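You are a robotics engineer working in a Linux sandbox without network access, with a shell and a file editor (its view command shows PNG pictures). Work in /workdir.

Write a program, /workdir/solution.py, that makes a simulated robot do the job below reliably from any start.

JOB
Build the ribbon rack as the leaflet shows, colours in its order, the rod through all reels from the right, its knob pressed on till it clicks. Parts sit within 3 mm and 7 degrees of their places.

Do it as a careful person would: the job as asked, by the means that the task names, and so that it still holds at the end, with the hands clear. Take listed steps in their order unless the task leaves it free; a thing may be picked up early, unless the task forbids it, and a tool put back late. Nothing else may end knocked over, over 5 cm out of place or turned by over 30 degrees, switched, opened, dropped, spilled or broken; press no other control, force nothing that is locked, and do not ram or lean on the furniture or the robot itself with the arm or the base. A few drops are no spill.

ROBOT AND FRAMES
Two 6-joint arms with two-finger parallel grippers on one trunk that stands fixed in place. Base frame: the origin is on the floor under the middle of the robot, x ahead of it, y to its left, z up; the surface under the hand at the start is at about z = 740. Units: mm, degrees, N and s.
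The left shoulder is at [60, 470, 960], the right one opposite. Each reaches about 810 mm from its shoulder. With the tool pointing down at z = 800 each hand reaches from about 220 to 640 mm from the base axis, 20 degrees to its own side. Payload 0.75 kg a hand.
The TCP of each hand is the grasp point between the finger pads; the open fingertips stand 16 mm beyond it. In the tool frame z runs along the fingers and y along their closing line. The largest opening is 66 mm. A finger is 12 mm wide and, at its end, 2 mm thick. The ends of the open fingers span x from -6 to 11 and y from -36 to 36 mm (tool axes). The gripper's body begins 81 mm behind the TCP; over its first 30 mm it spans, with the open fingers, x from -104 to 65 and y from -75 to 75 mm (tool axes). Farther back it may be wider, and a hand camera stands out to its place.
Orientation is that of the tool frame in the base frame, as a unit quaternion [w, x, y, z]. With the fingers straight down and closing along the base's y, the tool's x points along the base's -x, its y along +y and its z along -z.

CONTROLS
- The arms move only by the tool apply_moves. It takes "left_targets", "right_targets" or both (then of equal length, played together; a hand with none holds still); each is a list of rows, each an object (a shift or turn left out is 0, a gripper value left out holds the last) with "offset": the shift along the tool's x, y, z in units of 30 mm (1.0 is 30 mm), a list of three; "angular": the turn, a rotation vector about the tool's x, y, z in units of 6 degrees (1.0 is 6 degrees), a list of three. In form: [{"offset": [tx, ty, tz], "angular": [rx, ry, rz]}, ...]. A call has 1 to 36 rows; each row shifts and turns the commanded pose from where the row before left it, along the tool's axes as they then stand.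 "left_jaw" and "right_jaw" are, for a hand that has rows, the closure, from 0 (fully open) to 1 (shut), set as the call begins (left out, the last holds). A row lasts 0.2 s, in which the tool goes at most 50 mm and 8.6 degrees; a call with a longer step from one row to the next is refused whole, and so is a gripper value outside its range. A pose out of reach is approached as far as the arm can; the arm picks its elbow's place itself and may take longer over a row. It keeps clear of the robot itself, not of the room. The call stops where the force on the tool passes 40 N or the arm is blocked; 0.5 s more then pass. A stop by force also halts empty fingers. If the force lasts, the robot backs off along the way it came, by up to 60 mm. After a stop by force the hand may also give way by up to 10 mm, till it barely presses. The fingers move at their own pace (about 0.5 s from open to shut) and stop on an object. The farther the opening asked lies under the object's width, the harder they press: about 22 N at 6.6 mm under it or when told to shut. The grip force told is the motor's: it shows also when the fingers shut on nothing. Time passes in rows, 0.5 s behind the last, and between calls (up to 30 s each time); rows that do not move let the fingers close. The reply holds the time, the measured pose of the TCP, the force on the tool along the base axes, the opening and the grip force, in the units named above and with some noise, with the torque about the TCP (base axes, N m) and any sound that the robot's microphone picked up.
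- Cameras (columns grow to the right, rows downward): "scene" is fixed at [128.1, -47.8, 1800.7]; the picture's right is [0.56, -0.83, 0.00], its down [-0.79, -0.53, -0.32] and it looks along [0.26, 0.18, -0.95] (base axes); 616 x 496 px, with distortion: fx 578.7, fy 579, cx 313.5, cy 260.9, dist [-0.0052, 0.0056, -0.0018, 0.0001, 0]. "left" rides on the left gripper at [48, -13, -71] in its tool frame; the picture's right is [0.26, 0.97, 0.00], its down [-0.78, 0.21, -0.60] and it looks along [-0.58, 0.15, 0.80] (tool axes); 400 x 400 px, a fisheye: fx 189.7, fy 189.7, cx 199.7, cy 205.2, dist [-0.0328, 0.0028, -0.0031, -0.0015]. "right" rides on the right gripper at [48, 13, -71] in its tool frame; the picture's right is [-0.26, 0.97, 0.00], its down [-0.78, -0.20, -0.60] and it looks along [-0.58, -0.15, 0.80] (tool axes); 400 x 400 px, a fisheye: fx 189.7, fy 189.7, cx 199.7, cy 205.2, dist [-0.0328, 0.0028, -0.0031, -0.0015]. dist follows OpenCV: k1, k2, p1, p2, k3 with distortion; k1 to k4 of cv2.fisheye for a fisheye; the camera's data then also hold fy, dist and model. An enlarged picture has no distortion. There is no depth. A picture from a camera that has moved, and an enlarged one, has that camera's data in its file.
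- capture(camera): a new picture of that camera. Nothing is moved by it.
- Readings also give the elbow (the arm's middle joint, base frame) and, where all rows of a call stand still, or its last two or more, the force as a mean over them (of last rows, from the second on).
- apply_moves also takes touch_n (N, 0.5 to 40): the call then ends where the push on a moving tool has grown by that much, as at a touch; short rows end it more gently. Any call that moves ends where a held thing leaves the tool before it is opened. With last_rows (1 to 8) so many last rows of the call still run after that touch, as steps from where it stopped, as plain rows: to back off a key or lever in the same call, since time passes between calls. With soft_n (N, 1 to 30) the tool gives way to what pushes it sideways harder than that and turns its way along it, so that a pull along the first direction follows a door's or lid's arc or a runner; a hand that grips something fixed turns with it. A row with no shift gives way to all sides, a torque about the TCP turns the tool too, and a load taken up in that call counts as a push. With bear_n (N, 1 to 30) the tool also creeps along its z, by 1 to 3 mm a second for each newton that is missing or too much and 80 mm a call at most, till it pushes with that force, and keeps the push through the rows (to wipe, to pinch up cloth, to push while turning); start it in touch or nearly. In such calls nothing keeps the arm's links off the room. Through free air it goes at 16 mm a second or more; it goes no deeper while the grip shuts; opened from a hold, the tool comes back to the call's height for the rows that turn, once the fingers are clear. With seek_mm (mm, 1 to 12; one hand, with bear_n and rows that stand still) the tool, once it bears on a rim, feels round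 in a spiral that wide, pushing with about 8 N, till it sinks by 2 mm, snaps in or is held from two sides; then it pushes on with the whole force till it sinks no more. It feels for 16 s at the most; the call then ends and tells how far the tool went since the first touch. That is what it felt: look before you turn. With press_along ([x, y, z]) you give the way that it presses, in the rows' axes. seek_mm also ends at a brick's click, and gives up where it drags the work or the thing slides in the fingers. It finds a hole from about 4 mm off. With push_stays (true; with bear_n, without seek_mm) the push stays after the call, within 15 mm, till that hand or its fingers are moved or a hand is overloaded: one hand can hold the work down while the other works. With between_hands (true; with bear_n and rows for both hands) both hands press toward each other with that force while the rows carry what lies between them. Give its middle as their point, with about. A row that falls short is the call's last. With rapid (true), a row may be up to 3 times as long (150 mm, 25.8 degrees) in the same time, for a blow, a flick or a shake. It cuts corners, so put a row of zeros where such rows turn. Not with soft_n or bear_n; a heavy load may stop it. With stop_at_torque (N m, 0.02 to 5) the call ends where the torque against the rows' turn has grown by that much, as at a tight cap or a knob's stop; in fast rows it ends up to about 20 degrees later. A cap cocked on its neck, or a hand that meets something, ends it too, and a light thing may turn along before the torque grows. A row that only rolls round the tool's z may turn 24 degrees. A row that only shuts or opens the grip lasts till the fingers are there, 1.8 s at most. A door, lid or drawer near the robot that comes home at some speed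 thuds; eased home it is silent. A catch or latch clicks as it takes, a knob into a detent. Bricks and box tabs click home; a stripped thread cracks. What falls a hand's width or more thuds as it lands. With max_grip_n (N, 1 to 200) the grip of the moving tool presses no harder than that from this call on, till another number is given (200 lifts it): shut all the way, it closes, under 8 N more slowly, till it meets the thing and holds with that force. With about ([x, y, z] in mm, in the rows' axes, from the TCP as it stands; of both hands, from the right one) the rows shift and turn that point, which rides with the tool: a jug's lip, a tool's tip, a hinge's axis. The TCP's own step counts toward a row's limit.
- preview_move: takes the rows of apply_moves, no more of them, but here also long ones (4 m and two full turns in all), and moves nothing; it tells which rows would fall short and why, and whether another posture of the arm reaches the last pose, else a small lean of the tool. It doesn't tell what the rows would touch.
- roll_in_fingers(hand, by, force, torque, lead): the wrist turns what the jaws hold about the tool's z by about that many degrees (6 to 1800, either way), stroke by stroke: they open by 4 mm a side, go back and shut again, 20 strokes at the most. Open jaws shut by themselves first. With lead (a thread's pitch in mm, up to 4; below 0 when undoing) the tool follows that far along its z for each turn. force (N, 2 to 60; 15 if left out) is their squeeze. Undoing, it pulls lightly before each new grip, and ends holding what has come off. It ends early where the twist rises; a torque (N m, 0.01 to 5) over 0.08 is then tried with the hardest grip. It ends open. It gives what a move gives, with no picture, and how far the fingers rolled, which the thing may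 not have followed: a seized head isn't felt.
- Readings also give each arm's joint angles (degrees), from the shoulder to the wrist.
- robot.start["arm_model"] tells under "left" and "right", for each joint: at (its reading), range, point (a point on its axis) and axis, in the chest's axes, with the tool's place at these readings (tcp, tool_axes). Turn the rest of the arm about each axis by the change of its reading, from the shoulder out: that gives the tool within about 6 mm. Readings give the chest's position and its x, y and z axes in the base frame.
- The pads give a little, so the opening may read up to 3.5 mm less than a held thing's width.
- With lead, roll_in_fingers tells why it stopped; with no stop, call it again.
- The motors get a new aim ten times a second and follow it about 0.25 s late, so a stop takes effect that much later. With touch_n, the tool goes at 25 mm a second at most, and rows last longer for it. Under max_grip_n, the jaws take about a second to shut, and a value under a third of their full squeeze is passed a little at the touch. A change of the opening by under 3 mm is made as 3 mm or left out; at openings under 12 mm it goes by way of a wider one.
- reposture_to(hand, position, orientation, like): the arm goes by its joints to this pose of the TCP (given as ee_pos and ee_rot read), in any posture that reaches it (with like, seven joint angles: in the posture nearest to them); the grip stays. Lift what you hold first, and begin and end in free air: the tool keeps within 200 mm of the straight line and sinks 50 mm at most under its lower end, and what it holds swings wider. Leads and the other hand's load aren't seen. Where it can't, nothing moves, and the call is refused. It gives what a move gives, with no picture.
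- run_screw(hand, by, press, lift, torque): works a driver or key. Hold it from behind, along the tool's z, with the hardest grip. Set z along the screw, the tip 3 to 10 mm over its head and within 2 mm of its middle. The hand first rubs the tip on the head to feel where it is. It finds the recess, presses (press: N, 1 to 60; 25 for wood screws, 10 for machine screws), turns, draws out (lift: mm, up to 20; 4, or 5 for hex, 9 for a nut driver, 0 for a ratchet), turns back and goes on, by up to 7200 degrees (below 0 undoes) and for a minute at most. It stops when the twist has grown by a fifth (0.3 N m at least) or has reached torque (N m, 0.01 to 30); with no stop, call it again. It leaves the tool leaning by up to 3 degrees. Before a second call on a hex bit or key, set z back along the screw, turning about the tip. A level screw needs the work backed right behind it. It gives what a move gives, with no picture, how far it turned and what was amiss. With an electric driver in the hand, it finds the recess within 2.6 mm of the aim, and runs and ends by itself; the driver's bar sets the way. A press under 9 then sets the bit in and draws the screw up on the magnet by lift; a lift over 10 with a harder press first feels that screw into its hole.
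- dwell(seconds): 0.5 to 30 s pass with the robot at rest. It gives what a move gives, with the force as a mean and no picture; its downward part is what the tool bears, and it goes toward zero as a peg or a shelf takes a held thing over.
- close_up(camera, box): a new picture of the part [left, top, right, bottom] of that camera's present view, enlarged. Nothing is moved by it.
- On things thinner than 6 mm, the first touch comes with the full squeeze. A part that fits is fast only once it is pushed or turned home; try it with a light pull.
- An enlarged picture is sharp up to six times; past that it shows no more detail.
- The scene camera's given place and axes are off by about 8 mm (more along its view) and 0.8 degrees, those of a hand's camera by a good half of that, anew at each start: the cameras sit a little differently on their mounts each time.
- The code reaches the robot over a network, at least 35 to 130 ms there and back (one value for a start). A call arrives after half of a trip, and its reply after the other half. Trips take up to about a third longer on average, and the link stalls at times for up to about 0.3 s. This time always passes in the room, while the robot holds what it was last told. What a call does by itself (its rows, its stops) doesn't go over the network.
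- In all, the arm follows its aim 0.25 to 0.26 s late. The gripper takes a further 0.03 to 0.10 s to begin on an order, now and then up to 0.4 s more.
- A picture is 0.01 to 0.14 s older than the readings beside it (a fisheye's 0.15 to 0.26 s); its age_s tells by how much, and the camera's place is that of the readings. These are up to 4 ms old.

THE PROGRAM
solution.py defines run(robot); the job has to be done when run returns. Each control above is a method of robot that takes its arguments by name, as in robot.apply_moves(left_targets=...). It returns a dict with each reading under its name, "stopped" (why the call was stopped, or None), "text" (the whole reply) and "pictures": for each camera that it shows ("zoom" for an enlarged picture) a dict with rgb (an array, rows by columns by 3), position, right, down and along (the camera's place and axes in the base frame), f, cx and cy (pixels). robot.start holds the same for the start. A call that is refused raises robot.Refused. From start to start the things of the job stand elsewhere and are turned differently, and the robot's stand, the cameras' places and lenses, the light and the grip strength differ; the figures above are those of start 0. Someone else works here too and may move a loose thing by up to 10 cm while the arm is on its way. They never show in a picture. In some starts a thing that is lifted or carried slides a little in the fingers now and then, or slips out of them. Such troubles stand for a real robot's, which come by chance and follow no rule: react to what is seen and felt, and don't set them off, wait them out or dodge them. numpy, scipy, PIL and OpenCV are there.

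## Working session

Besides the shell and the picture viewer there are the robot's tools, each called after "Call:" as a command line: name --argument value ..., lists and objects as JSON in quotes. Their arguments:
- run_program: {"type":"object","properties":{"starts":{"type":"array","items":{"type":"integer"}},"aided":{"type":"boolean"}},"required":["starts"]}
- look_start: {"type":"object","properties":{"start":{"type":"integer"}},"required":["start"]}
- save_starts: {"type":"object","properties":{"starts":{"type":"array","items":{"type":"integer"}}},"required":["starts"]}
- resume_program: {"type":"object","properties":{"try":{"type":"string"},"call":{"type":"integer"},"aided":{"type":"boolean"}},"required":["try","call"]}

Start 0 reads:
time: 0.0
left_ee_pos: [385.0, 329.4, 993.1]
left_ee_rot: [-0.006, 0.001, 1.0, 0.003]
left_force: [-0.2, -0.2, -0.1]
left_wrist_torque: [0.0, -0.01, 0.01]
left_grip_width: 66.0
left_grip_force: 0.1
left_joint angles: [23.4, 0.9, 0.0, 101.9, -0.1, 78.0, 23.3]
left_elbow: [118.9, 443.9, 1259.0]
right_ee_pos: [351.9, -16.4, 951.9]
right_ee_rot: [-0.004, -0.002, 1.0, -0.007]
right_force: [-0.3, -0.7, 0.5]
right_wrist_torque: [0.0, 0.01, -0.01]
right_grip_width: 66.0
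right_grip_force: 0.1
right_joint angles: [57.2, 41.3, 0.0, 47.6, 0.0, 92.1, 56.9]
right_elbow: [190.9, -265.9, 1146.1]
chest position: [0.0, 0.0, 960.0]
chest axes: [[1.0, 0.0, 0.0], [0.0, 1.0, 0.0], [0.0, 0.0, 1.0]]
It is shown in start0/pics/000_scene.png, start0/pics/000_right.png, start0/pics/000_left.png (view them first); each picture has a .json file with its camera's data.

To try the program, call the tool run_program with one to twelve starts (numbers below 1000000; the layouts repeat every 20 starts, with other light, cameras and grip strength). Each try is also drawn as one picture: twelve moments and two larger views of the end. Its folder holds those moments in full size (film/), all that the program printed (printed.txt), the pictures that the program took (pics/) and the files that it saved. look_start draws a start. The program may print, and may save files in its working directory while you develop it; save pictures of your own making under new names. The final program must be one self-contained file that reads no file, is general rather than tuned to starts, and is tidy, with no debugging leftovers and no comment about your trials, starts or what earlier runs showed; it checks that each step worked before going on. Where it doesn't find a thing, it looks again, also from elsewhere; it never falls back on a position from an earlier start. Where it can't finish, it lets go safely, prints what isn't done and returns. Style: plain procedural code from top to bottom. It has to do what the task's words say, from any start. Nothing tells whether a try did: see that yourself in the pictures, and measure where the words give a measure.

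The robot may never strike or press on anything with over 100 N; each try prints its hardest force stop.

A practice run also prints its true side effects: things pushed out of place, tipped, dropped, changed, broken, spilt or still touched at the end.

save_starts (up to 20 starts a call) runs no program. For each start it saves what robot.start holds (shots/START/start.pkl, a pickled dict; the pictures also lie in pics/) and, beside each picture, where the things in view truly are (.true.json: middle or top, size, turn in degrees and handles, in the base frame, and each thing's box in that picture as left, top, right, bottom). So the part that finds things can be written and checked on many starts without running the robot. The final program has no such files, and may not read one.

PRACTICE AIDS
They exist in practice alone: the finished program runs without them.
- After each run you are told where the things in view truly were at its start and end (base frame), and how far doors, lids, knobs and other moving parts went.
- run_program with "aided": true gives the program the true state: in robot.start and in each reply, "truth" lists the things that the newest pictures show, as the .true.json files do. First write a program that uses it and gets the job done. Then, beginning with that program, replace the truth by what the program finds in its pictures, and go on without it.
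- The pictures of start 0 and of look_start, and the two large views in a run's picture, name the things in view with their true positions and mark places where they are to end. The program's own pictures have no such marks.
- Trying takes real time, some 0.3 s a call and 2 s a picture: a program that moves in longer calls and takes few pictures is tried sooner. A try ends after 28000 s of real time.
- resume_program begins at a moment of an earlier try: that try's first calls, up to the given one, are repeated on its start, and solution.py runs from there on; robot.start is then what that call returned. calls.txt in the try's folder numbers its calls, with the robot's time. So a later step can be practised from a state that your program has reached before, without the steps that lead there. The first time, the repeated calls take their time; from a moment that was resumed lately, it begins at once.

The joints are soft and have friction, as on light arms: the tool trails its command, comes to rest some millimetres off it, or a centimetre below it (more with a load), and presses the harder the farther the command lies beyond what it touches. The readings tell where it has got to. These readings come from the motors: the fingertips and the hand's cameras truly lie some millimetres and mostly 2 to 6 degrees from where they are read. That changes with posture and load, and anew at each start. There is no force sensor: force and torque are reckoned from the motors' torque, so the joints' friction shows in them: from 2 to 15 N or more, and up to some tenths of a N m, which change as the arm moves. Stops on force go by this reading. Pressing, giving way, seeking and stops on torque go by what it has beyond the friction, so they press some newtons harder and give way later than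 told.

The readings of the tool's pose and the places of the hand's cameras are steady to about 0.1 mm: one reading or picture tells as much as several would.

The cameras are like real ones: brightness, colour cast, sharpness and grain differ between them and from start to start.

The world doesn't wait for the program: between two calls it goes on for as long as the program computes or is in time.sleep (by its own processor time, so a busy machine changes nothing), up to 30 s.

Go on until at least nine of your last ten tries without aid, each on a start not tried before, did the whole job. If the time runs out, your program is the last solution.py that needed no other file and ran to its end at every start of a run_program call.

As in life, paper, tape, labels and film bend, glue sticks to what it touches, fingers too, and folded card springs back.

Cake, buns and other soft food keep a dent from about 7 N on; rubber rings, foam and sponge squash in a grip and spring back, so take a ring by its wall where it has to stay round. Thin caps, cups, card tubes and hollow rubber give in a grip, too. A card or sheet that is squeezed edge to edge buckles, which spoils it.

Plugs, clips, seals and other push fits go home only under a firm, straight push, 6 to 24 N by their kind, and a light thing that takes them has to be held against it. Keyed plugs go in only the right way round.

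```bash
cd /workdir && ls -laR . | head -50 && cat start0/pics/*.json
```

```text
.:
total 16
drwxr-xr-x  4 agent agent 4096 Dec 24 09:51 .
drwxr-xr-x 22 root  root  4096 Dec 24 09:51 ..
drwxr-xr-x  2 agent agent 4096 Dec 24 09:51 pics
drwxr-xr-x  3 agent agent 4096 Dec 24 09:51 start0

./pics:
total 8
drwxr-xr-x 2 agent agent 4096 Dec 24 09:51 .
drwxr-xr-x 4 agent agent 4096 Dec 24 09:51 ..

./start0:
total 12
drwxr-xr-x 3 agent agent 4096 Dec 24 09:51 .
drwxr-xr-x 4 agent agent 4096 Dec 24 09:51 ..
drwxr-xr-x 2 agent agent 4096 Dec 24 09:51 pics

./start0/pics:
total 856
drwxr-xr-x 2 agent agent   4096 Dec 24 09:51 .
drwxr-xr-x 3 agent agent   4096 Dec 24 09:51 ..
-rw-r--r-- 1 agent agent    272 Jan  1  1970 000_left.json
-rw-r--r-- 1 agent agent 218535 Jan  1  1970 000_left.png
-rw-r--r-- 1 agent agent    273 Jan  1  1970 000_right.json
-rw-r--r-- 1 agent agent 214318 Jan  1  1970 000_right.png
-rw-r--r-- 1 agent agent    273 Jan  1  1970 000_scene.json
-rw-r--r-- 1 agent agent 415075 Jan  1  1970 000_scene.png
{"position": [338.9, 316.7, 1064.4], "right": [-0.2564, 0.9666, 0.0089], "down": [0.7824, 0.2021, 0.589], "along": [0.5675, 0.158, -0.8081], "f": 189.7, "cx": 199.7, "cy": 205.2, "fy": 189.7, "dist": [-0.0328, 0.0028, -0.0031, -0.0015], "model": "fisheye", "age_s": 0.185}{"position": [305.3, -2.7, 1022.7], "right": [0.2505, 0.968, -0.0164], "down": [0.7819, -0.1923, 0.593], "along": [0.5708, -0.1614, -0.8051], "f": 189.7, "cx": 199.7, "cy": 205.2, "fy": 189.7, "dist": [-0.0328, 0.0028, -0.0031, -0.0015], "model": "fisheye", "age_s": 0.184}{"position": [128.1, -47.8, 1800.7], "right": [0.5564, -0.8309, 0.0], "down": [-0.7886, -0.528, -0.3152], "along": [0.2619, 0.1754, -0.949], "f": 578.7, "cx": 313.5, "cy": 260.9, "fy": 579.0, "dist": [-0.0052, 0.0056, -0.0018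, 0.0001, 0], "model": "radial", "age_s": 0.097}
```

View /workdir/start0/pics/000_scene.png

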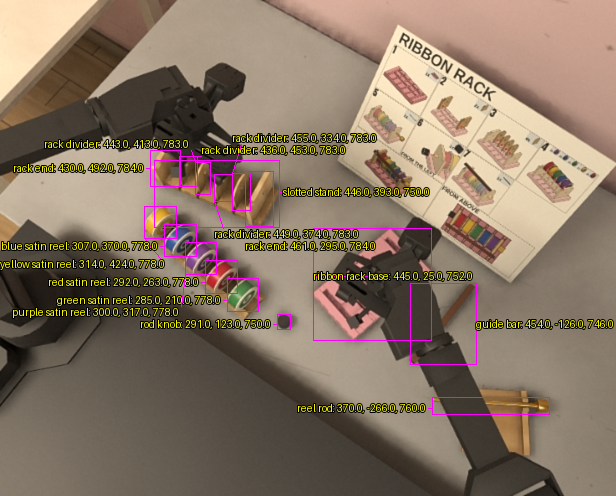

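View /workdir/start0/pics/000_right.png

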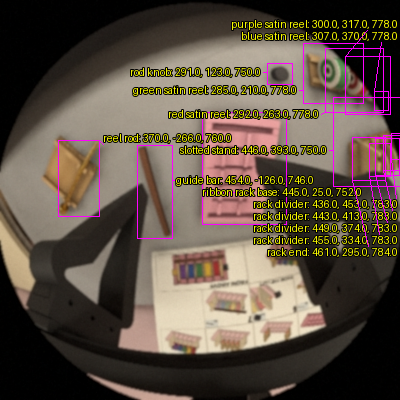

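View /workdir/start0/pics/000_left.png

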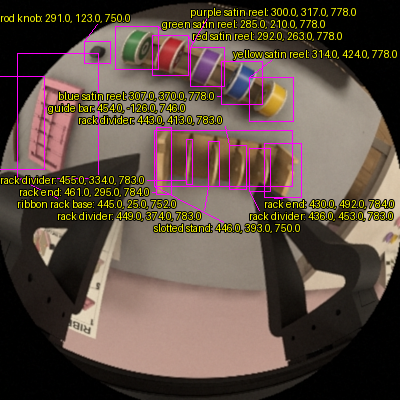

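Call:
save_starts --starts '[0,1,2,3,4,5,6,7,8,9,10,11,12,13,14,15,16,17,18,19]'

```text
shots/0: start.pkl, pics/000_scene.true.json, pics/000_right.true.json, pics/000_left.true.json
shots/1: start.pkl, pics/000_scene.true.json, pics/000_right.true.json, pics/000_left.true.json
shots/2: start.pkl, pics/000_scene.true.json, pics/000_right.true.json, pics/000_left.true.json
shots/3: start.pkl, pics/000_scene.true.json, pics/000_right.true.json, pics/000_left.true.json
shots/4: start.pkl, pics/000_scene.true.json, pics/000_right.true.json, pics/000_left.true.json
shots/5: start.pkl, pics/000_scene.true.json, pics/000_right.true.json, pics/000_left.true.json
shots/6: start.pkl, pics/000_scene.true.json, pics/000_right.true.json, pics/000_left.true.json
shots/7: start.pkl, pics/000_scene.true.json, pics/000_right.true.json, pics/000_left.true.json
shots/8: start.pkl, pics/000_scene.true.json, pics/000_right.true.json, pics/000_left.true.json
shots/9: start.pkl, pics/000_scene.true.json, pics/000_right.true.json, pics/000_left.true.json
shots/10: start.pkl, pics/000_scene.true.json, pics/000_right.true.json, pics/000_left.true.json
shots/11: start.pkl, pics/000_scene.true.json, pics/000_right.true.json, pics/000_left.true.json
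shots/12: start.pkl, pics/000_scene.true.json, pics/000_right.true.json, pics/000_left.true.json
shots/13: start.pkl, pics/000_scene.true.json, pics/000_right.true.json, pics/000_left.true.json
shots/14: start.pkl, pics/000_scene.true.json, pics/000_right.true.json, pics/000_left.true.json
shots/15: start.pkl, pics/000_scene.true.json, pics/000_right.true.json, pics/000_left.true.json
shots/16: start.pkl, pics/000_scene.true.json, pics/000_right.true.json, pics/000_left.true.json
shots/17: start.pkl, pics/000_scene.true.json, pics/000_right.true.json, pics/000_left.true.json
shots/18: start.pkl, pics/000_scene.true.json, pics/000_right.true.json, pics/000_left.true.json
shots/19: start.pkl, pics/000_scene.true.json, pics/000_right.true.json, pics/000_left.true.json
```

```bash
cd /workdir && ls -R . | head -60; nproc; free -g; python3 -c "import cv2, scipy, numpy, sys; print(cv2.__version__, scipy.__version__, numpy.__version__, sys.version)"; pip list 2>/dev/null
```

```text
.:
pics
shots
start0

./pics:

./shots:
0
1
10
11
12
13
14
15
16
17
18
19
2
3
4
5
6
7
8
9

./shots/0:
pics
start.pkl

./shots/0/pics:
000_left.json
000_left.png
000_left.true.json
000_right.json
000_right.png
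000_right.true.json
000_scene.json
000_scene.png
000_scene.true.json

./shots/1:
pics
start.pkl

./shots/1/pics:
000_left.json
000_left.png
000_left.true.json
000_right.json
000_right.png
000_right.true.json
000_scene.json
000_scene.png
000_scene.true.json

./shots/10:
2
               total        used        free      shared  buff/cache   available
Mem:               3           0           3           0           0           3
Swap:              0           0           0
4.12.0 1.16.1 2.3.5 3.13.15 (main, Aug  5 2026, 12:25:43) [GCC 15.3.0]
```

```bash
cd /workdir && cat shots/0/pics/000_scene.true.json | python3 -m json.tool --compact; python3 -c "
import pickle
s=pickle.load(open('shots/0/start.pkl','rb'))
for k,v in s.items():
    if k=='pictures':
        for c,p in v.items(): print(c,{kk:(vv if kk!='rgb' else vv.shape) for kk,vv in p.items()})
    else: print(k,':',v)
"
```

```text
{"time_s":0.0,"things":[{"name":"ribbon rack base","centre":[445.0,25.0,752.0],"size":[200.0,116.0,24.0],"yaw":164.0,"tilt":0,"foot_top_z":[740.0,764.0],"box":[313,228,431,340]},{"name":"rack end","centre":[430.0,492.0,784.0],"size":[9.0,92.0,76.0],"yaw":-81.0,"tilt":0,"foot_top_z":[746.0,822.0],"box":[150,150,180,186]},{"name":"rack divider","centre":[436.0,453.0,783.0],"size":[4.0,60.0,73.0],"yaw":-81.0,"tilt":0,"foot_top_z":[746.0,819.0],"box":[179,156,197,186]},{"name":"rack divider","centre":[443.0,413.0,783.0],"size":[4.0,60.0,73.0],"yaw":-81.0,"tilt":0,"foot_top_z":[746.0,819.0],"box":[195,162,210,194]},{"name":"rack divider","centre":[449.0,374.0,783.0],"size":[4.0,60.0,73.0],"yaw":-81.0,"tilt":0,"foot_top_z":[746.0,819.0],"box":[214,174,232,201]},{"name":"rack divider","centre":[455.0,334.0,783.0],"size":[4.0,60.0,73.0],"yaw":-81.0,"tilt":0,"foot_top_z":[746.0,819.0],"box":[232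,173,250,210]},{"name":"rack end","centre":[461.0,295.0,784.0],"size":[9.0,92.0,76.0],"yaw":-81.0,"tilt":0,"foot_top_z":[746.0,822.0],"box":[245,171,273,226]},{"name":"red satin reel","centre":[292.0,263.0,778.0],"size":[58.0,58.0,24.0],"yaw":82.0,"tilt":90,"foot_top_z":[749.0,807.0],"box":[205,260,237,293]},{"name":"yellow satin reel","centre":[314.0,424.0,778.0],"size":[58.0,58.0,24.0],"yaw":82.0,"tilt":90,"foot_top_z":[749.0,807.0],"box":[144,206,176,238]},{"name":"green satin reel","centre":[285.0,210.0,778.0],"size":[58.0,58.0,24.0],"yaw":83.0,"tilt":90,"foot_top_z":[749.0,807.0],"box":[227,278,258,311]},{"name":"blue satin reel","centre":[307.0,370.0,778.0],"size":[58.0,58.0,24.0],"yaw":82.0,"tilt":90,"foot_top_z":[749.0,807.0],"box":[164,224,196,256]},{"name":"purple satin reel","centre":[300.0,317.0,778.0],"size":[58.0,58.0,24.0],"yaw":82.0,"tilt":90,"foot_top_z":[749.0,807.0],"box":[185,242,216,274]},{"name":"reel rod","centre":[370.0,-266.0,760.0],"size":[24.0,24.0,202.0],"yaw":29.0,"tilt":90,"foot_top_z":[748.0,772.0],"box":[432,397,549,414]},{"name":"guide bar","centre":[454.0,-126.0,746.0],"size":[190.0,12.0,12.0],"yaw":173.0,"tilt":0,"foot_top_z":[740.0,752.0],"box":[410,283,476,364]},{"name":"rod knob","centre":[291.0,123.0,750.0],"size":[24.0,24.0,20.0],"yaw":3.0,"tilt":0,"foot_top_z":[740.0,760.0],"box":[277,314,290,329]},{"name":"slotted stand","centre":[446.0,393.0,750.0],"size":[240.0,80.0,20.0],"yaw":-81.0,"tilt":0,"foot_top_z":[740.0,760.0],"box":[154,160,279,227]}]}
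stopped : None
text : time: 0.0
left_ee_pos: [385.0, 329.4, 993.1]
left_ee_rot: [-0.006, 0.001, 1.0, 0.003]
left_force: [-0.2, -0.2, -0.1]
left_wrist_torque: [0.0, -0.01, 0.01]
left_grip_width: 66.0
left_grip_force: 0.1
left_joint angles: [23.4, 0.9, 0.0, 101.9, -0.1, 78.0, 23.3]
left_elbow: [118.9, 443.9, 1259.0]
right_ee_pos: [351.9, -16.4, 951.9]
right_ee_rot: [-0.004, -0.002, 1.0, -0.007]
right_force: [-0.3, -0.7, 0.5]
right_wrist_torque: [0.0, 0.01, -0.01]
right_grip_width: 66.0
right_grip_force: 0.1
right_joint angles: [57.2, 41.3, 0.0, 47.6, 0.0, 92.1, 56.9]
right_elbow: [190.9, -265.9, 1146.1]
chest position: [0.0, 0.0, 960.0]
chest axes: [[1.0, 0.0, 0.0], [0.0, 1.0, 0.0], [0.0, 0.0, 1.0]]
time : 0.0
left_ee_pos : [385.0, 329.4, 993.1]
left_ee_rot : [-0.006, 0.001, 1.0, 0.003]
left_force : [-0.2, -0.2, -0.1]
left_wrist_torque : [0.0, -0.01, 0.01]
left_grip_width : 66.0
left_grip_force : 0.1
left_joint angles : [23.4, 0.9, 0.0, 101.9, -0.1, 78.0, 23.3]
left_elbow : [118.9, 443.9, 1259.0]
right_ee_pos : [351.9, -16.4, 951.9]
right_ee_rot : [-0.004, -0.002, 1.0, -0.007]
right_force : [-0.3, -0.7, 0.5]
right_wrist_torque : [0.0, 0.01, -0.01]
right_grip_width : 66.0
right_grip_force : 0.1
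right_joint angles : [57.2, 41.3, 0.0, 47.6, 0.0, 92.1, 56.9]
right_elbow : [190.9, -265.9, 1146.1]
chest position : [0.0, 0.0, 960.0]
chest axes : [[1.0, 0.0, 0.0], [0.0, 1.0, 0.0], [0.0, 0.0, 1.0]]
scene {'position': array([ 128.1,  -47.8, 1800.7]), 'right': array([ 0.5564, -0.8309,  0.    ]), 'down': array([-0.7886, -0.528 , -0.3152]), 'along': array([ 0.2619,  0.1754, -0.949 ]), 'f': 578.7, 'cx': 313.5, 'cy': 260.9, 'fy': 579.0, 'dist': array([-0.0052,  0.0056, -0.0018,  0.0001,  0.    ]), 'model': 'radial', 'age_s': 0.097, 'rgb': (496, 616, 3)}
right {'position': array([ 305.3,   -2.7, 1022.7]), 'right': array([ 0.2505,  0.968 , -0.0164]), 'down': array([ 0.7819, -0.1923,  0.593 ]), 'along': array([ 0.5708, -0.1614, -0.8051]), 'f': 189.7, 'cx': 199.7, 'cy': 205.2, 'fy': 189.7, 'dist': array([-0.0328,  0.0028, -0.0031, -0.0015]), 'model': 'fisheye', 'age_s': 0.184, 'rgb': (400, 400, 3)}
left {'position': array([ 338.9,  316.7, 1064.4]), 'right': array([-0.2564,  0.9666,  0.0089]), 'down': array([0.7824, 0.2021, 0.589 ]), 'along': array([ 0.5675,  0.158 , -0.8081]), 'f': 189.7, 'cx': 199.7, 'cy': 205.2, 'fy': 189.7, 'dist': array([-0.0328,  0.0028, -0.0031, -0.0015]), 'model': 'fisheye', 'age_s': 0.185, 'rgb': (400, 400, 3)}
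arm_model : {'left': {'at': [23.42, 0.9, 0.0, 101.87, -0.06, 78.02, 23.32], 'range': [[-175.0, 175.0], [-104.0, 70.0], [0.0, 0.0], [2.0, 178.0], [-175.0, 175.0], [-105.0, 126.0], [-175.0, 175.0]], 'point': [[60.0, 470.0, -48.0], [60.0, 470.0, 0.0], [60.0, 470.0, 0.0], [119.0, 444.4, 299.0], [298.0, 366.9, 254.8], [387.4, 328.1, 232.7], [386.2, 328.8, 128.0]], 'axis': [[0.0, 0.0, -1.0], [0.3975, 0.9176, 0.0], [0.0, 0.0, 0.0], [0.3975, 0.9176, 0.0], [-0.8949, 0.3877, 0.2211], [0.3977, 0.9175, 0.001], [0.0122, -0.0064, 0.9999]], 'slides': [False, False, False, False, False, False, False], 'tcp': [385.1, 329.4, 33.0], 'tool_axes': [[-0.9999, 0.0012, 0.0114], [0.0012, 1.0, 0.0064], [-0.0114, 0.0064, -0.9999]]}, 'right': {'at': [57.23, 41.33, 0.0, 47.6, 0.01, 92.07, 56.95], 'range': [[-175.0, 175.0], [-104.0, 70.0], [0.0, 0.0], [2.0, 178.0], [-175.0, 175.0], [-105.0, 126.0], [-175.0, 175.0]], 'point': [[60.0, -470.0, -48.1], [60.0, -470.0, 0.0], [60.0, -470.0, 0.0], [191.4, -265.8, 186.0], [299.7, -97.7, 189.7], [353.8, -13.6, 191.6], [352.8, -15.1, 86.8]], 'axis': [[0.0, 0.0, 1.0], [-0.8408, 0.5413, 0.0], [0.0, 0.0, 0.0], [-0.8408, 0.5413, 0.0], [0.5412, 0.8407, 0.0187], [-0.8408, 0.5413, 0.0002], [-0.0097, -0.0146, -0.9998]], 'slides': [False, False, False, False, False, False, False], 'tcp': [351.9, -16.5, -8.1], 'tool_axes': [[-1.0, -0.004, 0.0089], [-0.0042, 0.9999, -0.0145], [-0.0089, -0.0146, -0.9999]]}}
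```

```bash
cd /workdir && mkdir -p dev && python3 -c "
from PIL import Image
for g in range(4):
    W=Image.new('RGB',(616*3,496*2))
    for i in range(6):
        n=g*6+i
        if n>=20: break
        W.paste(Image.open(f'shots/{n}/pics/000_scene.png'),((i%3)*616,(i//3)*496))
    W.save(f'dev/m{g}.png')
"
```

```text
(no output)
```

View /workdir/dev/m0.png

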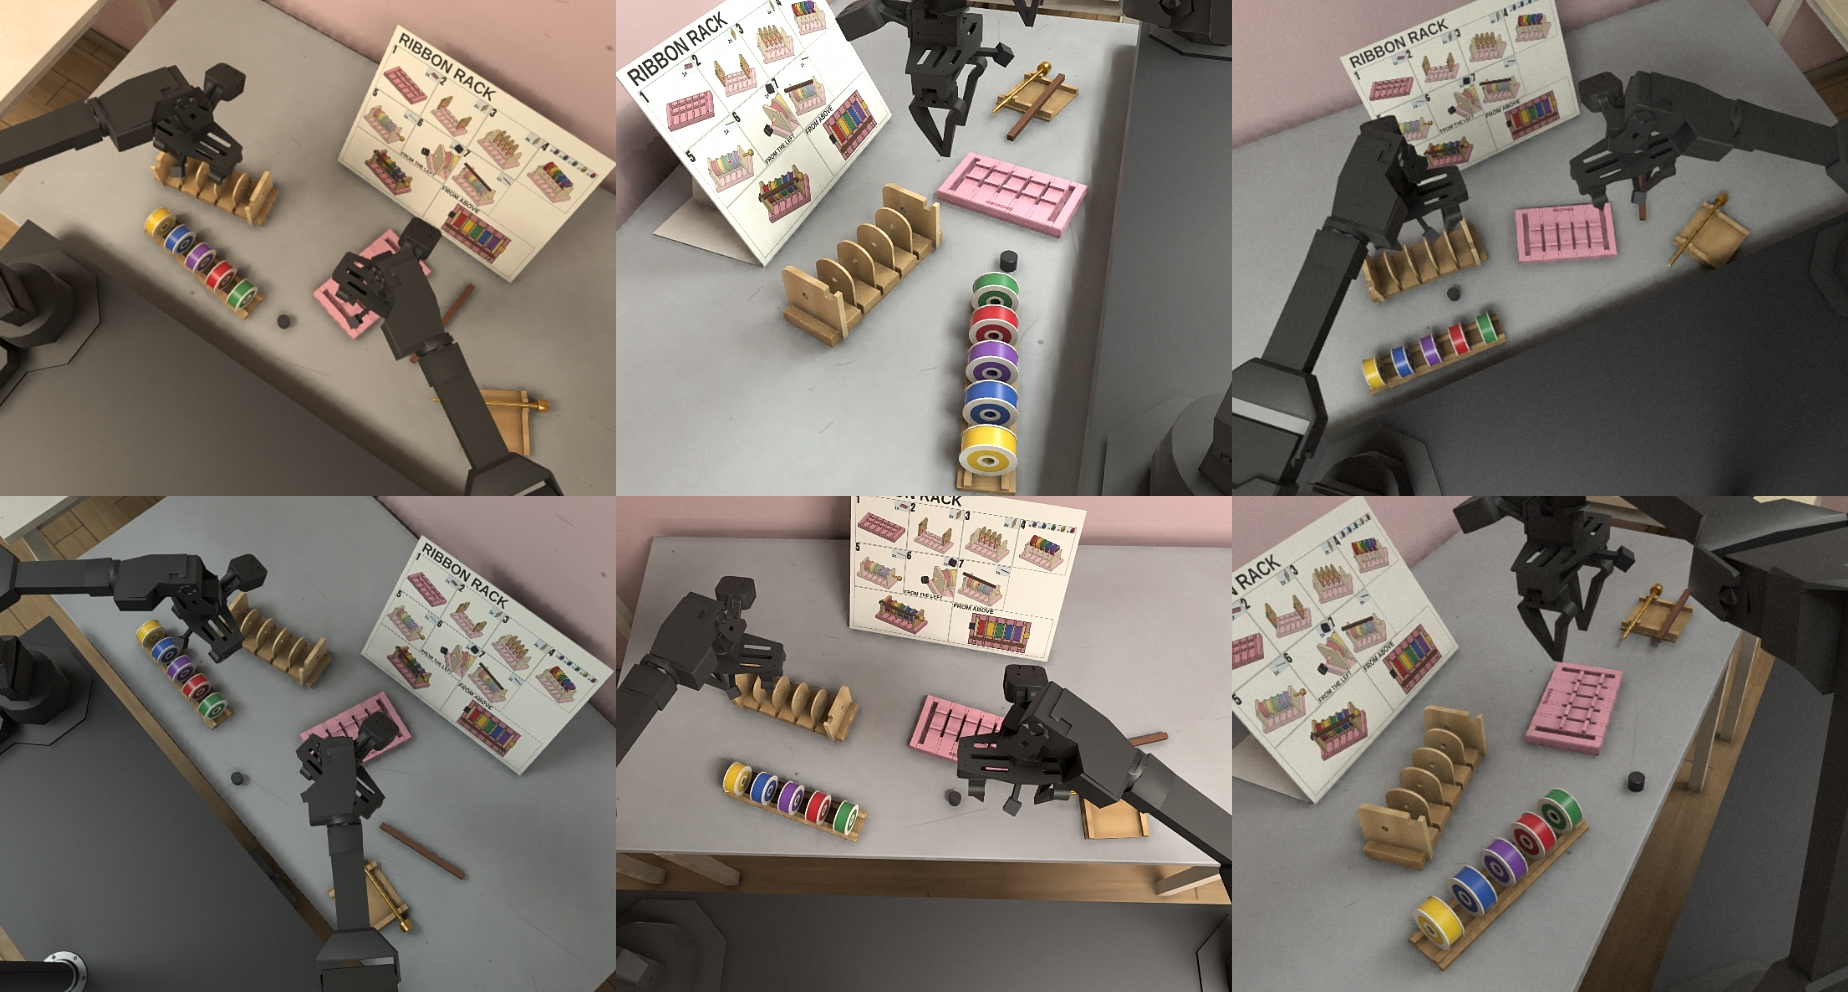

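View /workdir/dev/m1.png

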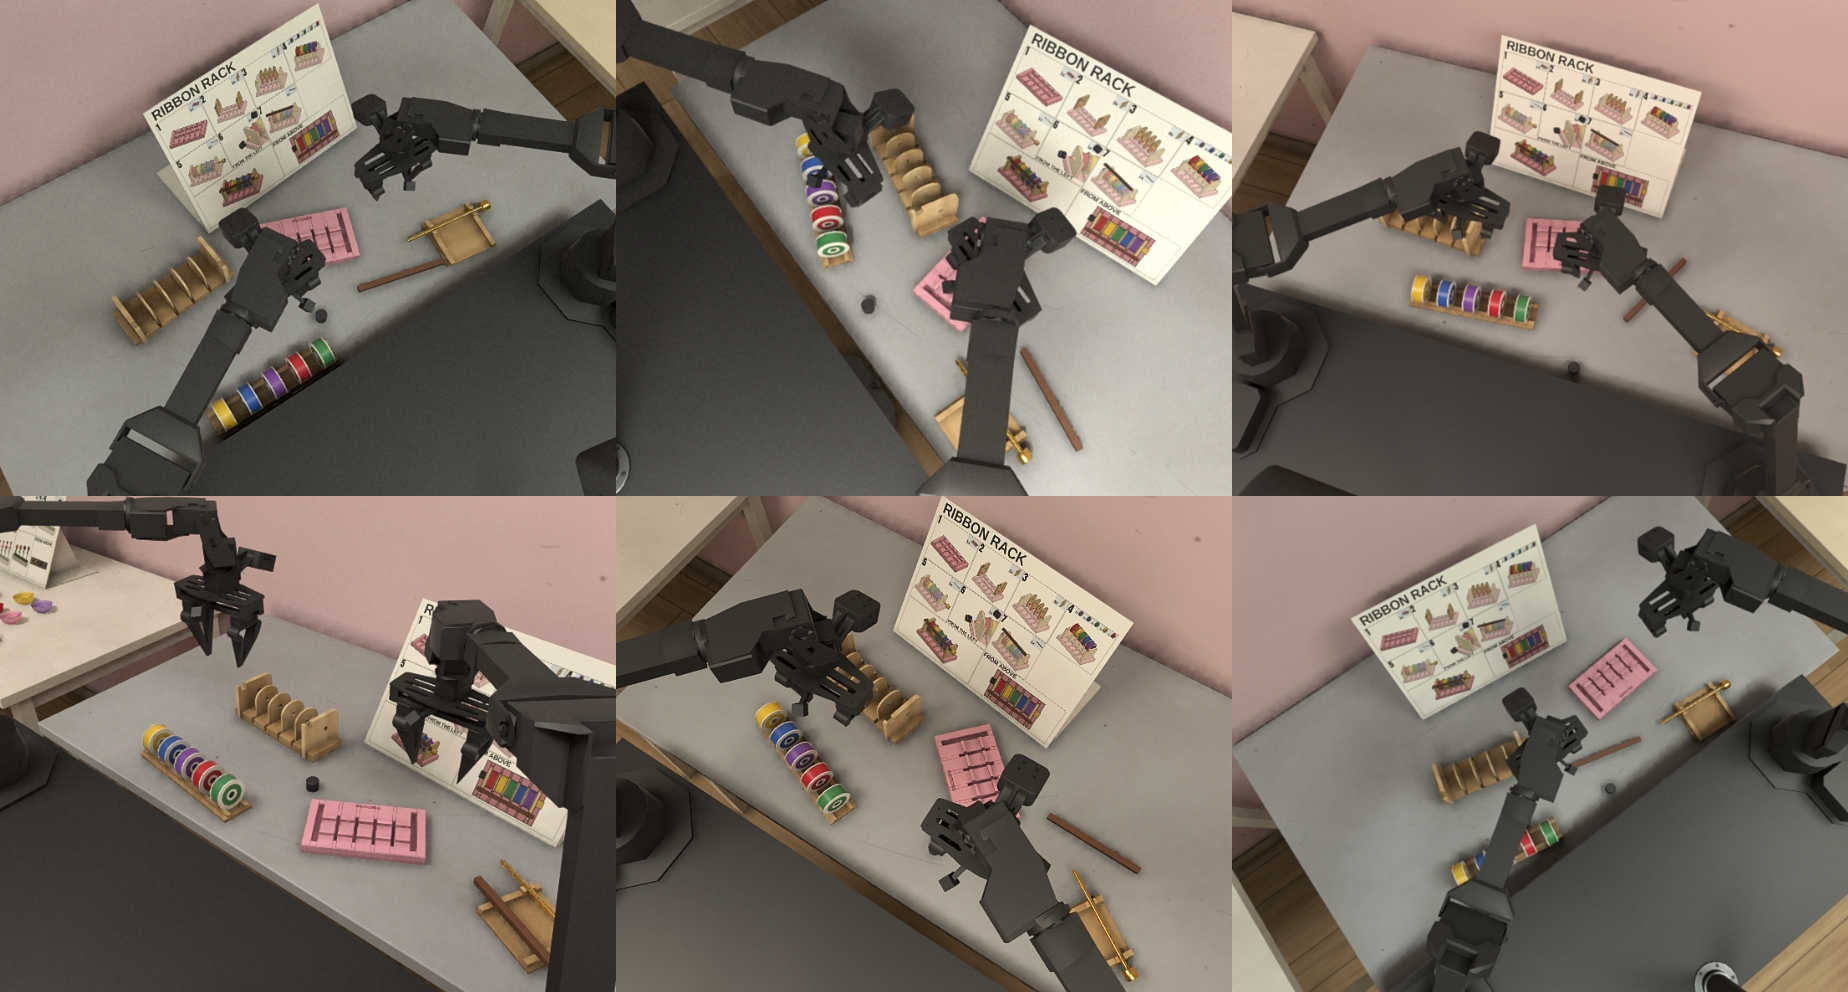

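View /workdir/dev/m2.png

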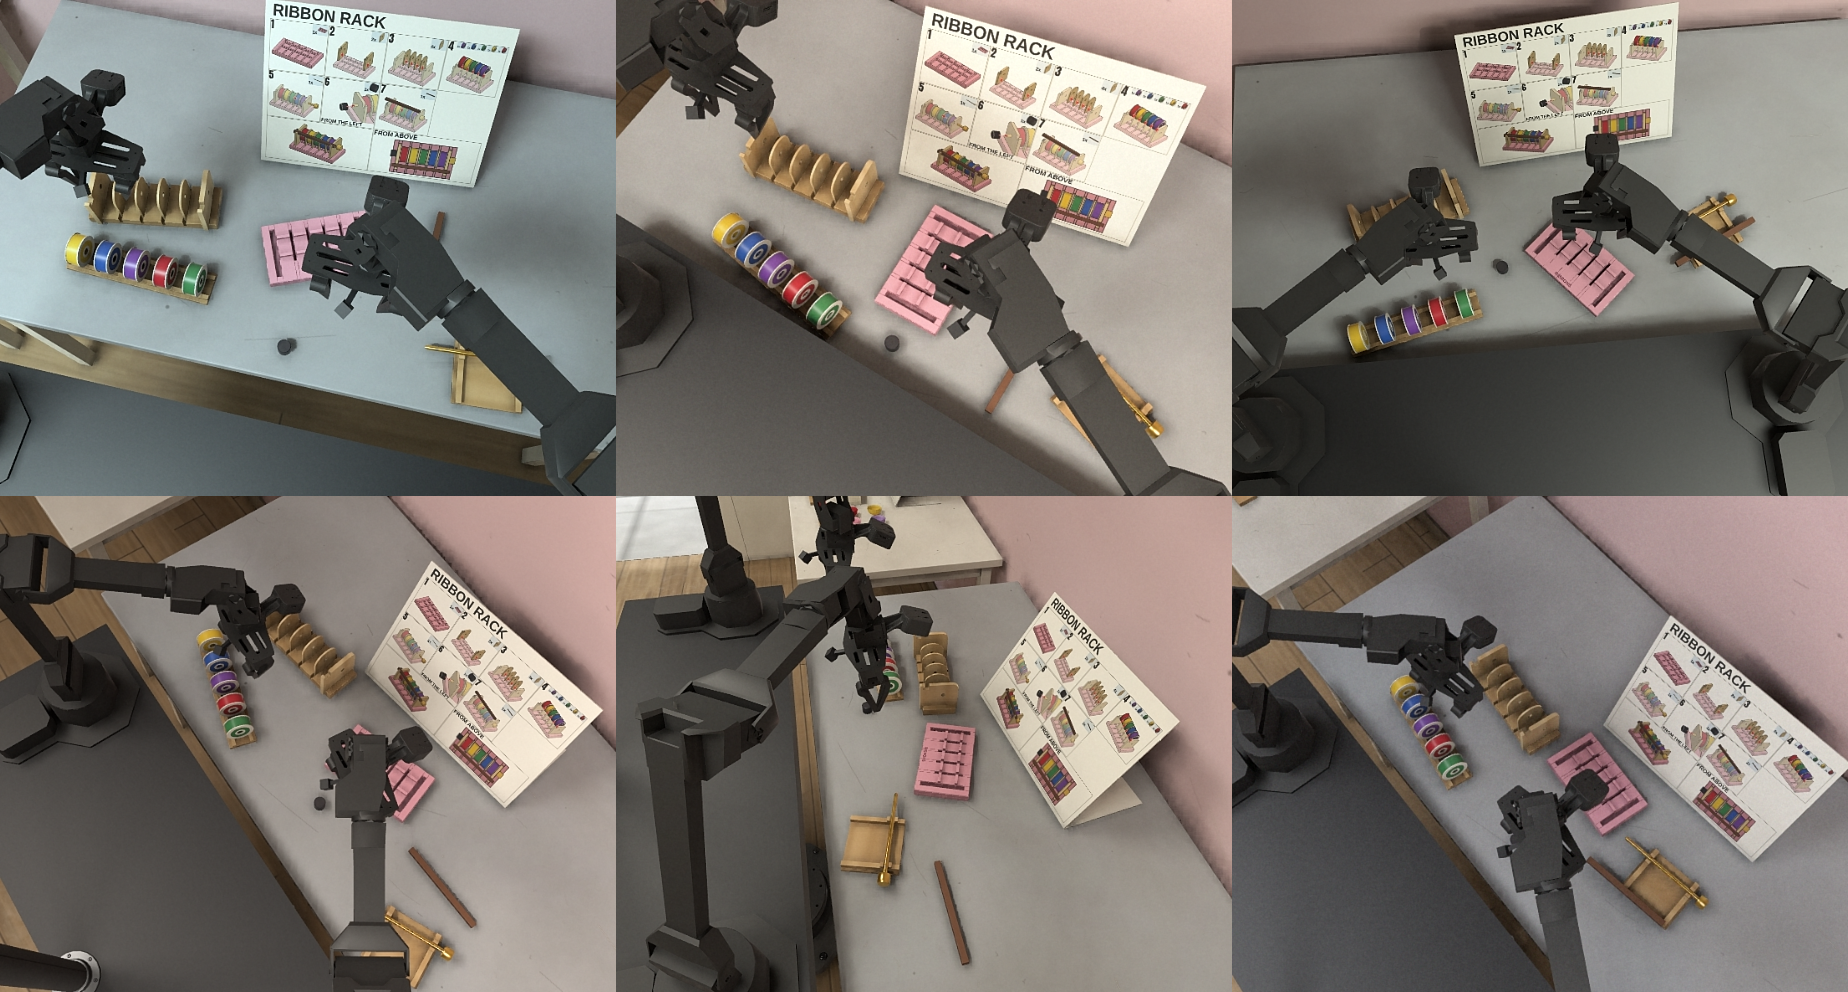

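```bash
cd /workdir && python3 -c "
import json,pickle,glob
for n in range(20):
    T={}
    L=[]
    for c in ['scene','left','right']:
        for t in json.load(open(f'shots/{n}/pics/000_{c}.true.json'))['things']:
            k=(t['name'],tuple(t['centre']))
            if k not in T: T[k]=t
    s=pickle.load(open(f'shots/{n}/start.pkl','rb'))
    g=lambda nm:[t for k,t in T.items() if k[0]==nm]
    f=lambda t:'%d,%d,%d/%d'%(*t['centre'],t['yaw'])+('t%d'%t['tilt'] if t['tilt'] not in (0,90) else '')
    print(n,' '.join(nm[-4:]+':'+';'.join(f(t) for t in g(nm)) for nm in ['ribbon rack base','slotted stand','purple satin reel','reel rod','guide bar','rod knob']), 'cam',s['pictures']['scene']['position'].round(), s['chest position'], s['arm_model']['left']['point'][1])
"
```

```text
0 base:445,25,752/164 tand:446,393,750/-81 reel:300,317,778/82  rod:370,-266,760/29  bar:454,-126,746/173 knob:291,123,750/3 cam [ 128.  -48. 1801.] [0.0, 0.0, 960.0] [60.0, 470.0, 0.0]
1 base:331,-23,752/168 tand:485,202,750/-109 reel:288,331,778/100  rod:371,-322,760/-20  bar:332,-263,762/-109t10 knob:306,129,750/-157 cam [ 227.  793. 1386.] [0.0, 0.2, 959.9] [60.0, 470.0, 0.0]
2 base:387,-14,752/71 tand:442,273,750/-91 reel:260,316,778/89  rod:280,-262,760/25  bar:437,-217,746/155 knob:355,243,750/-52 cam [  18.  185. 1719.] [0.1, -0.1, 960.1] [60.0, 470.0, 0.0]
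3 base:501,16,752/-12 tand: reel:316,358,778/89  rod:328,-239,760/-7  bar:443,-246,746/-74 knob:259,106,750/84 cam [ 129. -273. 2092.] [0.0, 0.1, 960.2] [60.0, 470.0, 0.0]
4 base:498,-14,752/-107 tand:559,329,750/-109 reel:355,308,778/71  rod:387,-273,760/3  bar:486,-315,746/104 knob:370,9,750/-137 cam [  64.   49. 1770.] [-0.0, -0.1, 960.0] [60.0, 470.0, 0.0]
5 base:449,-22,752/100 tand: reel:396,326,778/75  rod:444,-322,760/-1  bar:384,-335,762/-90 knob:303,102,750/42 cam [ 135.  725. 1408.] [-0.1, 0.0, 960.0] [60.0, 470.0, 0.0]
6 base:453,-69,752/70 tand: reel:229,152,778/90  rod:325,-342,760/-8  bar:285,-191,746/-103 knob:299,-3,750/-119 cam [ -58.  284. 2055.] [0.0, -0.0, 960.0] [60.0, 470.0, 0.0]
7 base:457,-72,752/11 tand: reel:323,219,778/67  rod:325,-284,760/-4  bar:420,-332,746/79 knob:267,-8,750/108 cam [ 174. -311. 1725.] [-0.1, -0.1, 960.0] [60.0, 470.0, 0.0]
8 base:482,-3,752/-77 tand: reel:296,155,778/95  rod:395,-376,760/-16  bar:438,-203,746/153 knob:224,-87,750/75 cam [-110. -178. 2097.] [0.0, 0.0, 960.1] [60.0, 470.0, 0.0]
9 base:420,-39,752/121 tand: reel:336,293,778/83  rod:444,-340,760/-28  bar:384,-325,762/-117 knob:459,107,750/82 cam [-236. -453. 1466.] [0.0, -0.2, 960.1] [60.0, 470.0, 0.0]
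10 base:488,31,752/-134 tand: reel:334,329,778/70  rod:366,-294,760/-35  bar:491,-221,746/-92 knob:326,23,750/-117 cam [ 102.  -94. 1764.] [-0.0, -0.0, 960.1] [60.0, 470.0, 0.0]
11 base:451,-273,752/-86 tand:454,120,750/-105 reel:262,193,778/80  rod:276,-394,760/-7  bar:312,-140,746/-104 knob:236,-95,750/141 cam [ 222.  104. 1769.] [0.1, -0.0, 960.1] [60.0, 470.0, 0.0]
12 base:510,10,752/-68 tand: reel:395,316,778/88  rod:370,-309,760/2  bar:537,-196,746/-4 knob:313,29,750/155 cam [  94.  -50. 1751.] [0.0, 0.1, 959.9] [60.0, 470.0, 0.0]
13 base:386,114,752/1 tand:423,387,750/-84 reel:242,331,778/81  rod:360,-223,760/-19  bar:320,-81,746/179 knob:240,107,750/-102 cam [  77.  -75. 1779.] [0.2, -0.0, 960.1] [60.0, 470.0, 0.0]
14 base:354,-127,752/-138 tand: reel:260,215,778/103  rod:421,-371,760/24  bar:372,-409,762/-65 knob:359,31,750/54 cam [   7.  -33. 2129.] [-0.0, 0.1, 960.0] [60.0, 470.0, 0.0]
15 base:483,27,752/-72 tand: reel:320,371,778/74  rod:334,-255,760/24  bar:444,-233,746/-87 knob:342,41,750/9 cam [  93. -282. 2086.] [0.1, 0.0, 959.9] [60.0, 470.0, 0.0]
16 base:495,-59,752/-111 tand: reel:413,296,778/89  rod:337,-229,760/-18  bar:415,-393,746/90 knob:346,142,750/68 cam [ 288. -700. 1551.] [0.1, 0.1, 960.0] [60.0, 470.0, 0.0]
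17 base:515,30,752/-95 tand: reel:315,346,778/82  rod:493,-198,760/7  bar:406,-177,762/98 knob:307,40,750/-19 cam [  87. -302. 2081.] [0.1, -0.1, 960.1] [60.0, 470.0, 0.0]
18 base:569,-10,752/-62 tand: reel:368,198,778/93  rod:385,-221,760/-15  bar:324,-219,762/-104 knob:399,22,750/2 cam [ 291. -142. 1746.] [-0.1, 0.1, 960.2] [60.0, 470.0, 0.0]
19 base:456,-60,752/-102 tand: reel:267,295,778/96  rod:290,-284,760/6  bar:232,-304,762/-83 knob:314,53,750/30 cam [  21. -391. 2052.] [-0.0, -0.0, 959.8] [60.0, 470.0, 0.0]
```

```bash
cd /workdir && cat > solution.py <<'EOF'
import numpy as np
from PIL import Image
def run(robot):
    boxes={'leafA':[270,0,400,105],'leafB':[390,0,520,105],'leafC':[265,80,395,185],'leafD':[370,90,500,195],'stand':[80,150,230,260],'reels':[60,215,220,320]}
    for k,b in boxes.items():
        r=robot.close_up(camera='scene',box=b)
        p=r['pictures']['zoom']
        print(k,{kk:(vv if kk!='rgb' else vv.shape) for kk,vv in p.items()})
        Image.fromarray(p['rgb']).save(k+'.png')
    print(r['text'])
    print(r.keys())
    print(robot.start.get('truth'))
    print(dir(robot))
EOF
```

```text
(no output)
```

Call:
run_program --starts '[12]' --aided true

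```text
start 12: the program ran to its end; ended at 2 s after 6 calls; force stops 0; side effects: none; picture: runs/002_start12/film.png
truly, at the start (base frame, mm): ribbon rack base middle [510.0, 10.0, 752.0], turned -68.0 degrees; rack end middle [514.0, 428.0, 784.0], turned -81.0 degrees; rack divider middle [520.0, 389.0, 783.0], turned -81.0 degrees; rack divider middle [526.0, 349.0, 783.0], turned -81.0 degrees; rack divider middle [532.0, 310.0, 783.0], turned -81.0 degrees; rack divider middle [539.0, 270.0, 783.0], turned -81.0 degrees; rack end middle [545.0, 231.0, 784.0], turned -81.0 degrees; red satin reel middle [393.0, 262.0, 778.0], turned 88.0 degrees; yellow satin reel middle [400.0, 424.0, 778.0], turned 87.0 degrees; green satin reel middle [391.0, 208.0, 778.0], turned 88.0 degrees; blue satin reel middle [398.0, 370.0, 778.0], turned 87.0 degrees; purple satin reel middle [395.0, 316.0, 778.0], turned 88.0 degrees; reel rod middle [370.0, -309.0, 760.0], turned 2.0 degrees; guide bar middle [537.0, -196.0, 746.0], turned -4.0 degrees; rod knob middle [313.0, 29.0, 750.0], turned 155.0 degrees; reel cradle middle [395.0, 316.0, 747.0], turned -92.0 degrees
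truly, at the end (base frame, mm): ribbon rack base middle [510.0, 10.0, 752.0], turned -68.0 degrees; rack end middle [514.0, 428.0, 784.0], turned -81.0 degrees; rack divider middle [520.0, 389.0, 783.0], turned -81.0 degrees; rack divider middle [526.0, 349.0, 783.0], turned -81.0 degrees; rack divider middle [532.0, 310.0, 783.0], turned -81.0 degrees; rack divider middle [539.0, 270.0, 783.0], turned -81.0 degrees; rack end middle [545.0, 231.0, 784.0], turned -81.0 degrees; red satin reel middle [393.0, 262.0, 778.0], turned 88.0 degrees; yellow satin reel middle [400.0, 424.0, 778.0], turned 87.0 degrees; green satin reel middle [391.0, 208.0, 778.0], turned 88.0 degrees; blue satin reel middle [398.0, 370.0, 778.0], turned 87.0 degrees; purple satin reel middle [395.0, 316.0, 778.0], turned 88.0 degrees; reel rod middle [370.0, -309.0, 760.0], turned 2.0 degrees; guide bar middle [537.0, -196.0, 746.0], turned -4.0 degrees; rod knob middle [313.0, 29.0, 750.0], turned 155.0 degrees; reel cradle middle [395.0, 316.0, 747.0], turned -92.0 degrees
yaw': -81.0, 'tilt': 0, 'foot_top_z': [746.0, 822.0]}, {'name': 'rack divider', 'centre': [520.0, 389.0, 783.0], 'size': [4.0, 60.0, 73.0], 'yaw': -81.0, 'tilt': 0, 'foot_top_z': [746.0, 819.0]}, {'name': 'rack divider', 'centre': [526.0, 349.0, 783.0], 'size': [4.0, 60.0, 73.0], 'yaw': -81.0, 'tilt': 0, 'foot_top_z': [746.0, 819.0]}, {'name': 'rack divider', 'centre': [532.0, 310.0, 783.0], 'size': [4.0, 60.0, 73.0], 'yaw': -81.0, 'tilt': 0, 'foot_top_z': [746.0, 819.0]}, {'name': 'rack divider', 'centre': [539.0, 270.0, 783.0], 'size': [4.0, 60.0, 73.0], 'yaw': -81.0, 'tilt': 0, 'foot_top_z': [746.0, 819.0]}, {'name': 'rack end', 'centre': [545.0, 231.0, 784.0], 'size': [9.0, 92.0, 76.0], 'yaw': -81.0, 'tilt': 0, 'foot_top_z':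 [746.0, 822.0]}, {'name': 'red satin reel', 'centre': [393.0, 262.0, 778.0], 'size': [58.0, 58.0, 24.0], 'yaw': 88.0, 'tilt': 90, 'foot_top_z': [749.0, 807.0]}, {'name': 'yellow satin reel', 'centre': [400.0, 424.0, 778.0], 'size': [58.0, 58.0, 24.0], 'yaw': 87.0, 'tilt': 90, 'foot_top_z': [749.0, 807.0]}, {'name': 'green satin reel', 'centre': [391.0, 208.0, 778.0], 'size': [58.0, 58.0, 24.0], 'yaw': 88.0, 'tilt': 90, 'foot_top_z': [749.0, 807.0]}, {'name': 'blue satin reel', 'centre': [398.0, 370.0, 778.0], 'size': [58.0, 58.0, 24.0], 'yaw': 87.0, 'tilt': 90, 'foot_top_z': [749.0, 807.0]}, {'name': 'purple satin reel', 'centre': [395.0, 316.0, 778.0], 'size': [58.0, 58.0, 24.0], 'yaw': 88.0, 'tilt': 90, 'foot_top_z': [749.0, 807.0]}, {'name': 'reel rod', 'centre': [370.0, -309.0, 760.0], 'size': [24.0, 24.0, 202.0], 'yaw': 2.0, 'tilt': 90, 'foot_top_z': [748.0, 772.0]}, {'name': 'guide bar', 'centre': [537.0, -196.0, 746.0], 'size': [190.0, 12.0, 12.0], 'yaw': -4.0, 'tilt': 0, 'foot_top_z': [740.0, 752.0]}, {'name': 'rod knob', 'centre': [313.0, 29.0, 750.0], 'size': [24.0, 24.0, 20.0], 'yaw': 155.0, 'tilt': 0, 'foot_top_z': [740.0, 760.0]}, {'name': 'reel cradle', 'centre': [395.0, 316.0, 747.0], 'size': [270.0, 60.0, 14.0], 'yaw': -92.0, 'tilt': 0, 'foot_top_z': [740.0, 754.0]}]
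['Refused', '__class__', '__delattr__', '__dict__', '__dir__', '__doc__', '__eq__', '__firstlineno__', '__format__', '__ge__', '__getattr__', '__getattribute__', '__getstate__', '__gt__', '__hash__', '__init__', '__init_subclass__', '__le__', '__lt__', '__module__', '__ne__', '__new__', '__reduce__', '__reduce_ex__', '__repr__', '__setattr__', '__sizeof__', '__static_attributes__', '__str__', '__subclasshook__', '__weakref__', '_answer', '_n', 'start']
```

```bash
cd /workdir && ls -R runs/002_start12 && head -c 2500 runs/002_start12/printed.txt; cat runs/002_start12/calls.txt
```

```text
runs/002_start12:
calls.txt
film
film.png
leafA.png
leafB.png
leafC.png
leafD.png
pics
printed.txt
reels.png
solution.py
stand.png

runs/002_start12/film:
00_0s.png
01_0s.png
02_0s.png
03_0s.png
04_0s.png
05_0s.png
06_2s.png
07_2s.png
08_2s.png
09_2s.png
10_2s.png
11_2s.png

runs/002_start12/pics:
000_left.json
000_left.png
000_right.json
000_right.png
000_scene.json
000_scene.png
001_zoom.json
001_zoom.png
002_zoom.json
002_zoom.png
003_zoom.json
003_zoom.png
004_zoom.json
004_zoom.png
005_zoom.json
005_zoom.png
006_zoom.json
006_zoom.png
leafA {'position': array([  93.6,  -50.1, 1751.2]), 'right': array([ 0.2184, -0.9759,  0.    ]), 'down': array([-0.902 , -0.2018, -0.3817]), 'along': array([ 0.3725,  0.0834, -0.9243]), 'f': 2777.1, 'cx': 206.0, 'cy': 1236.4, 'age_s': 0.074, 'rgb': (500, 616, 3)}
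leafB {'position': array([  93.6,  -50.1, 1751.2]), 'right': array([ 0.2184, -0.9759,  0.    ]), 'down': array([-0.902 , -0.2018, -0.3817]), 'along': array([ 0.3725,  0.0834, -0.9243]), 'f': 2775.3, 'cx': -362.2, 'cy': 1235.6, 'age_s': 0.052, 'rgb': (500, 616, 3)}
leafC {'position': array([  93.6,  -50.1, 1751.2]), 'right': array([ 0.2184, -0.9759,  0.    ]), 'down': array([-0.902 , -0.2018, -0.3817]), 'along': array([ 0.3725,  0.0834, -0.9243]), 'f': 2775.3, 'cx': 229.7, 'cy': 857.6, 'age_s': 0.066, 'rgb': (500, 616, 3)}
leafD {'position': array([  93.6,  -50.1, 1751.2]), 'right': array([ 0.2184, -0.9759,  0.    ]), 'down': array([-0.902 , -0.2018, -0.3817]), 'along': array([ 0.3725,  0.0834, -0.9243]), 'f': 2773.4, 'cx': -267.4, 'cy': 809.8, 'age_s': 0.081, 'rgb': (500, 616, 3)}
stand {'position': array([  93.6,  -50.1, 1751.2]), 'right': array([ 0.2184, -0.9759,  0.    ]), 'down': array([-0.902 , -0.2018, -0.3817]), 'along': array([ 0.3725,  0.0834, -0.9243]), 'f': 2401.5, 'cx': 958.0, 'cy': 478.8, 'age_s': 0.069, 'rgb': (500, 616, 3)}
reels {'position': array([  93.6,  -50.1, 1751.2]), 'right': array([ 0.2184, -0.9759,  0.    ]), 'down': array([-0.902 , -0.2018, -0.3817]), 'along': array([ 0.3725,  0.0834, -0.9243]), 'f': 2250.0, 'cx': 975.0, 'cy': 224.2, 'age_s': 0.104, 'rgb': (500, 616, 3)}
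3.84 times; it has an f, cx and cy of its own
dict_keys(['stopped', 'text', '3.84 times; it has an f, cx and cy of its own', 'truth', 'pictures'])
[{'name': 'ribbon rack base', 'centre': [510.0, 10.0, 752.0], 'size': [200.0, 116.0, 24.0], 'yaw': -68.0, 'tilt': 0, 'foot_top_z': [740.0, 764.0]}, {'name': 'rack end', 'centre': [514.0, 428.0, 784.0], 'size': [9.0, 92.0, 76.0], 'yaw': -81.0, 'tilt': 0, 'foot_top_z': [746.0, 822.0]}, {'name': 'rack divider', 'centre': [520.0, 389.0, 783.0], 'size': [4.0, 60.0, 73.0], 'yaw': -81.0, 'tilt': 0, 'foot_top_z': [746.0, 819.0]}, {'name': 'rack divider', 'centre': [526.0, 349.0, 783.0], 'size': [4.0, 60.0, 73.0], 'yaw': -81.0, 'tilt': 0, 'foot_top_z': [746.0, 819.0]}, {'name': 'rack divider', 'centre': [532.0, 310.0, 783.0], 'size': [4.0, 60.0, 73.0], 'yaw': -81.0, 'tilt': 0, 'foot_top_z': [746.0, 819.0]}, {'name': 'rack divider', 'centre': [539.0, 270.0, 783.0], 'size1 0.1 s close_up
2 0.4 s close_up
3 0.7 s close_up
4 1.0 s close_up
5 1.3 s close_up
6 1.6 s close_up
```

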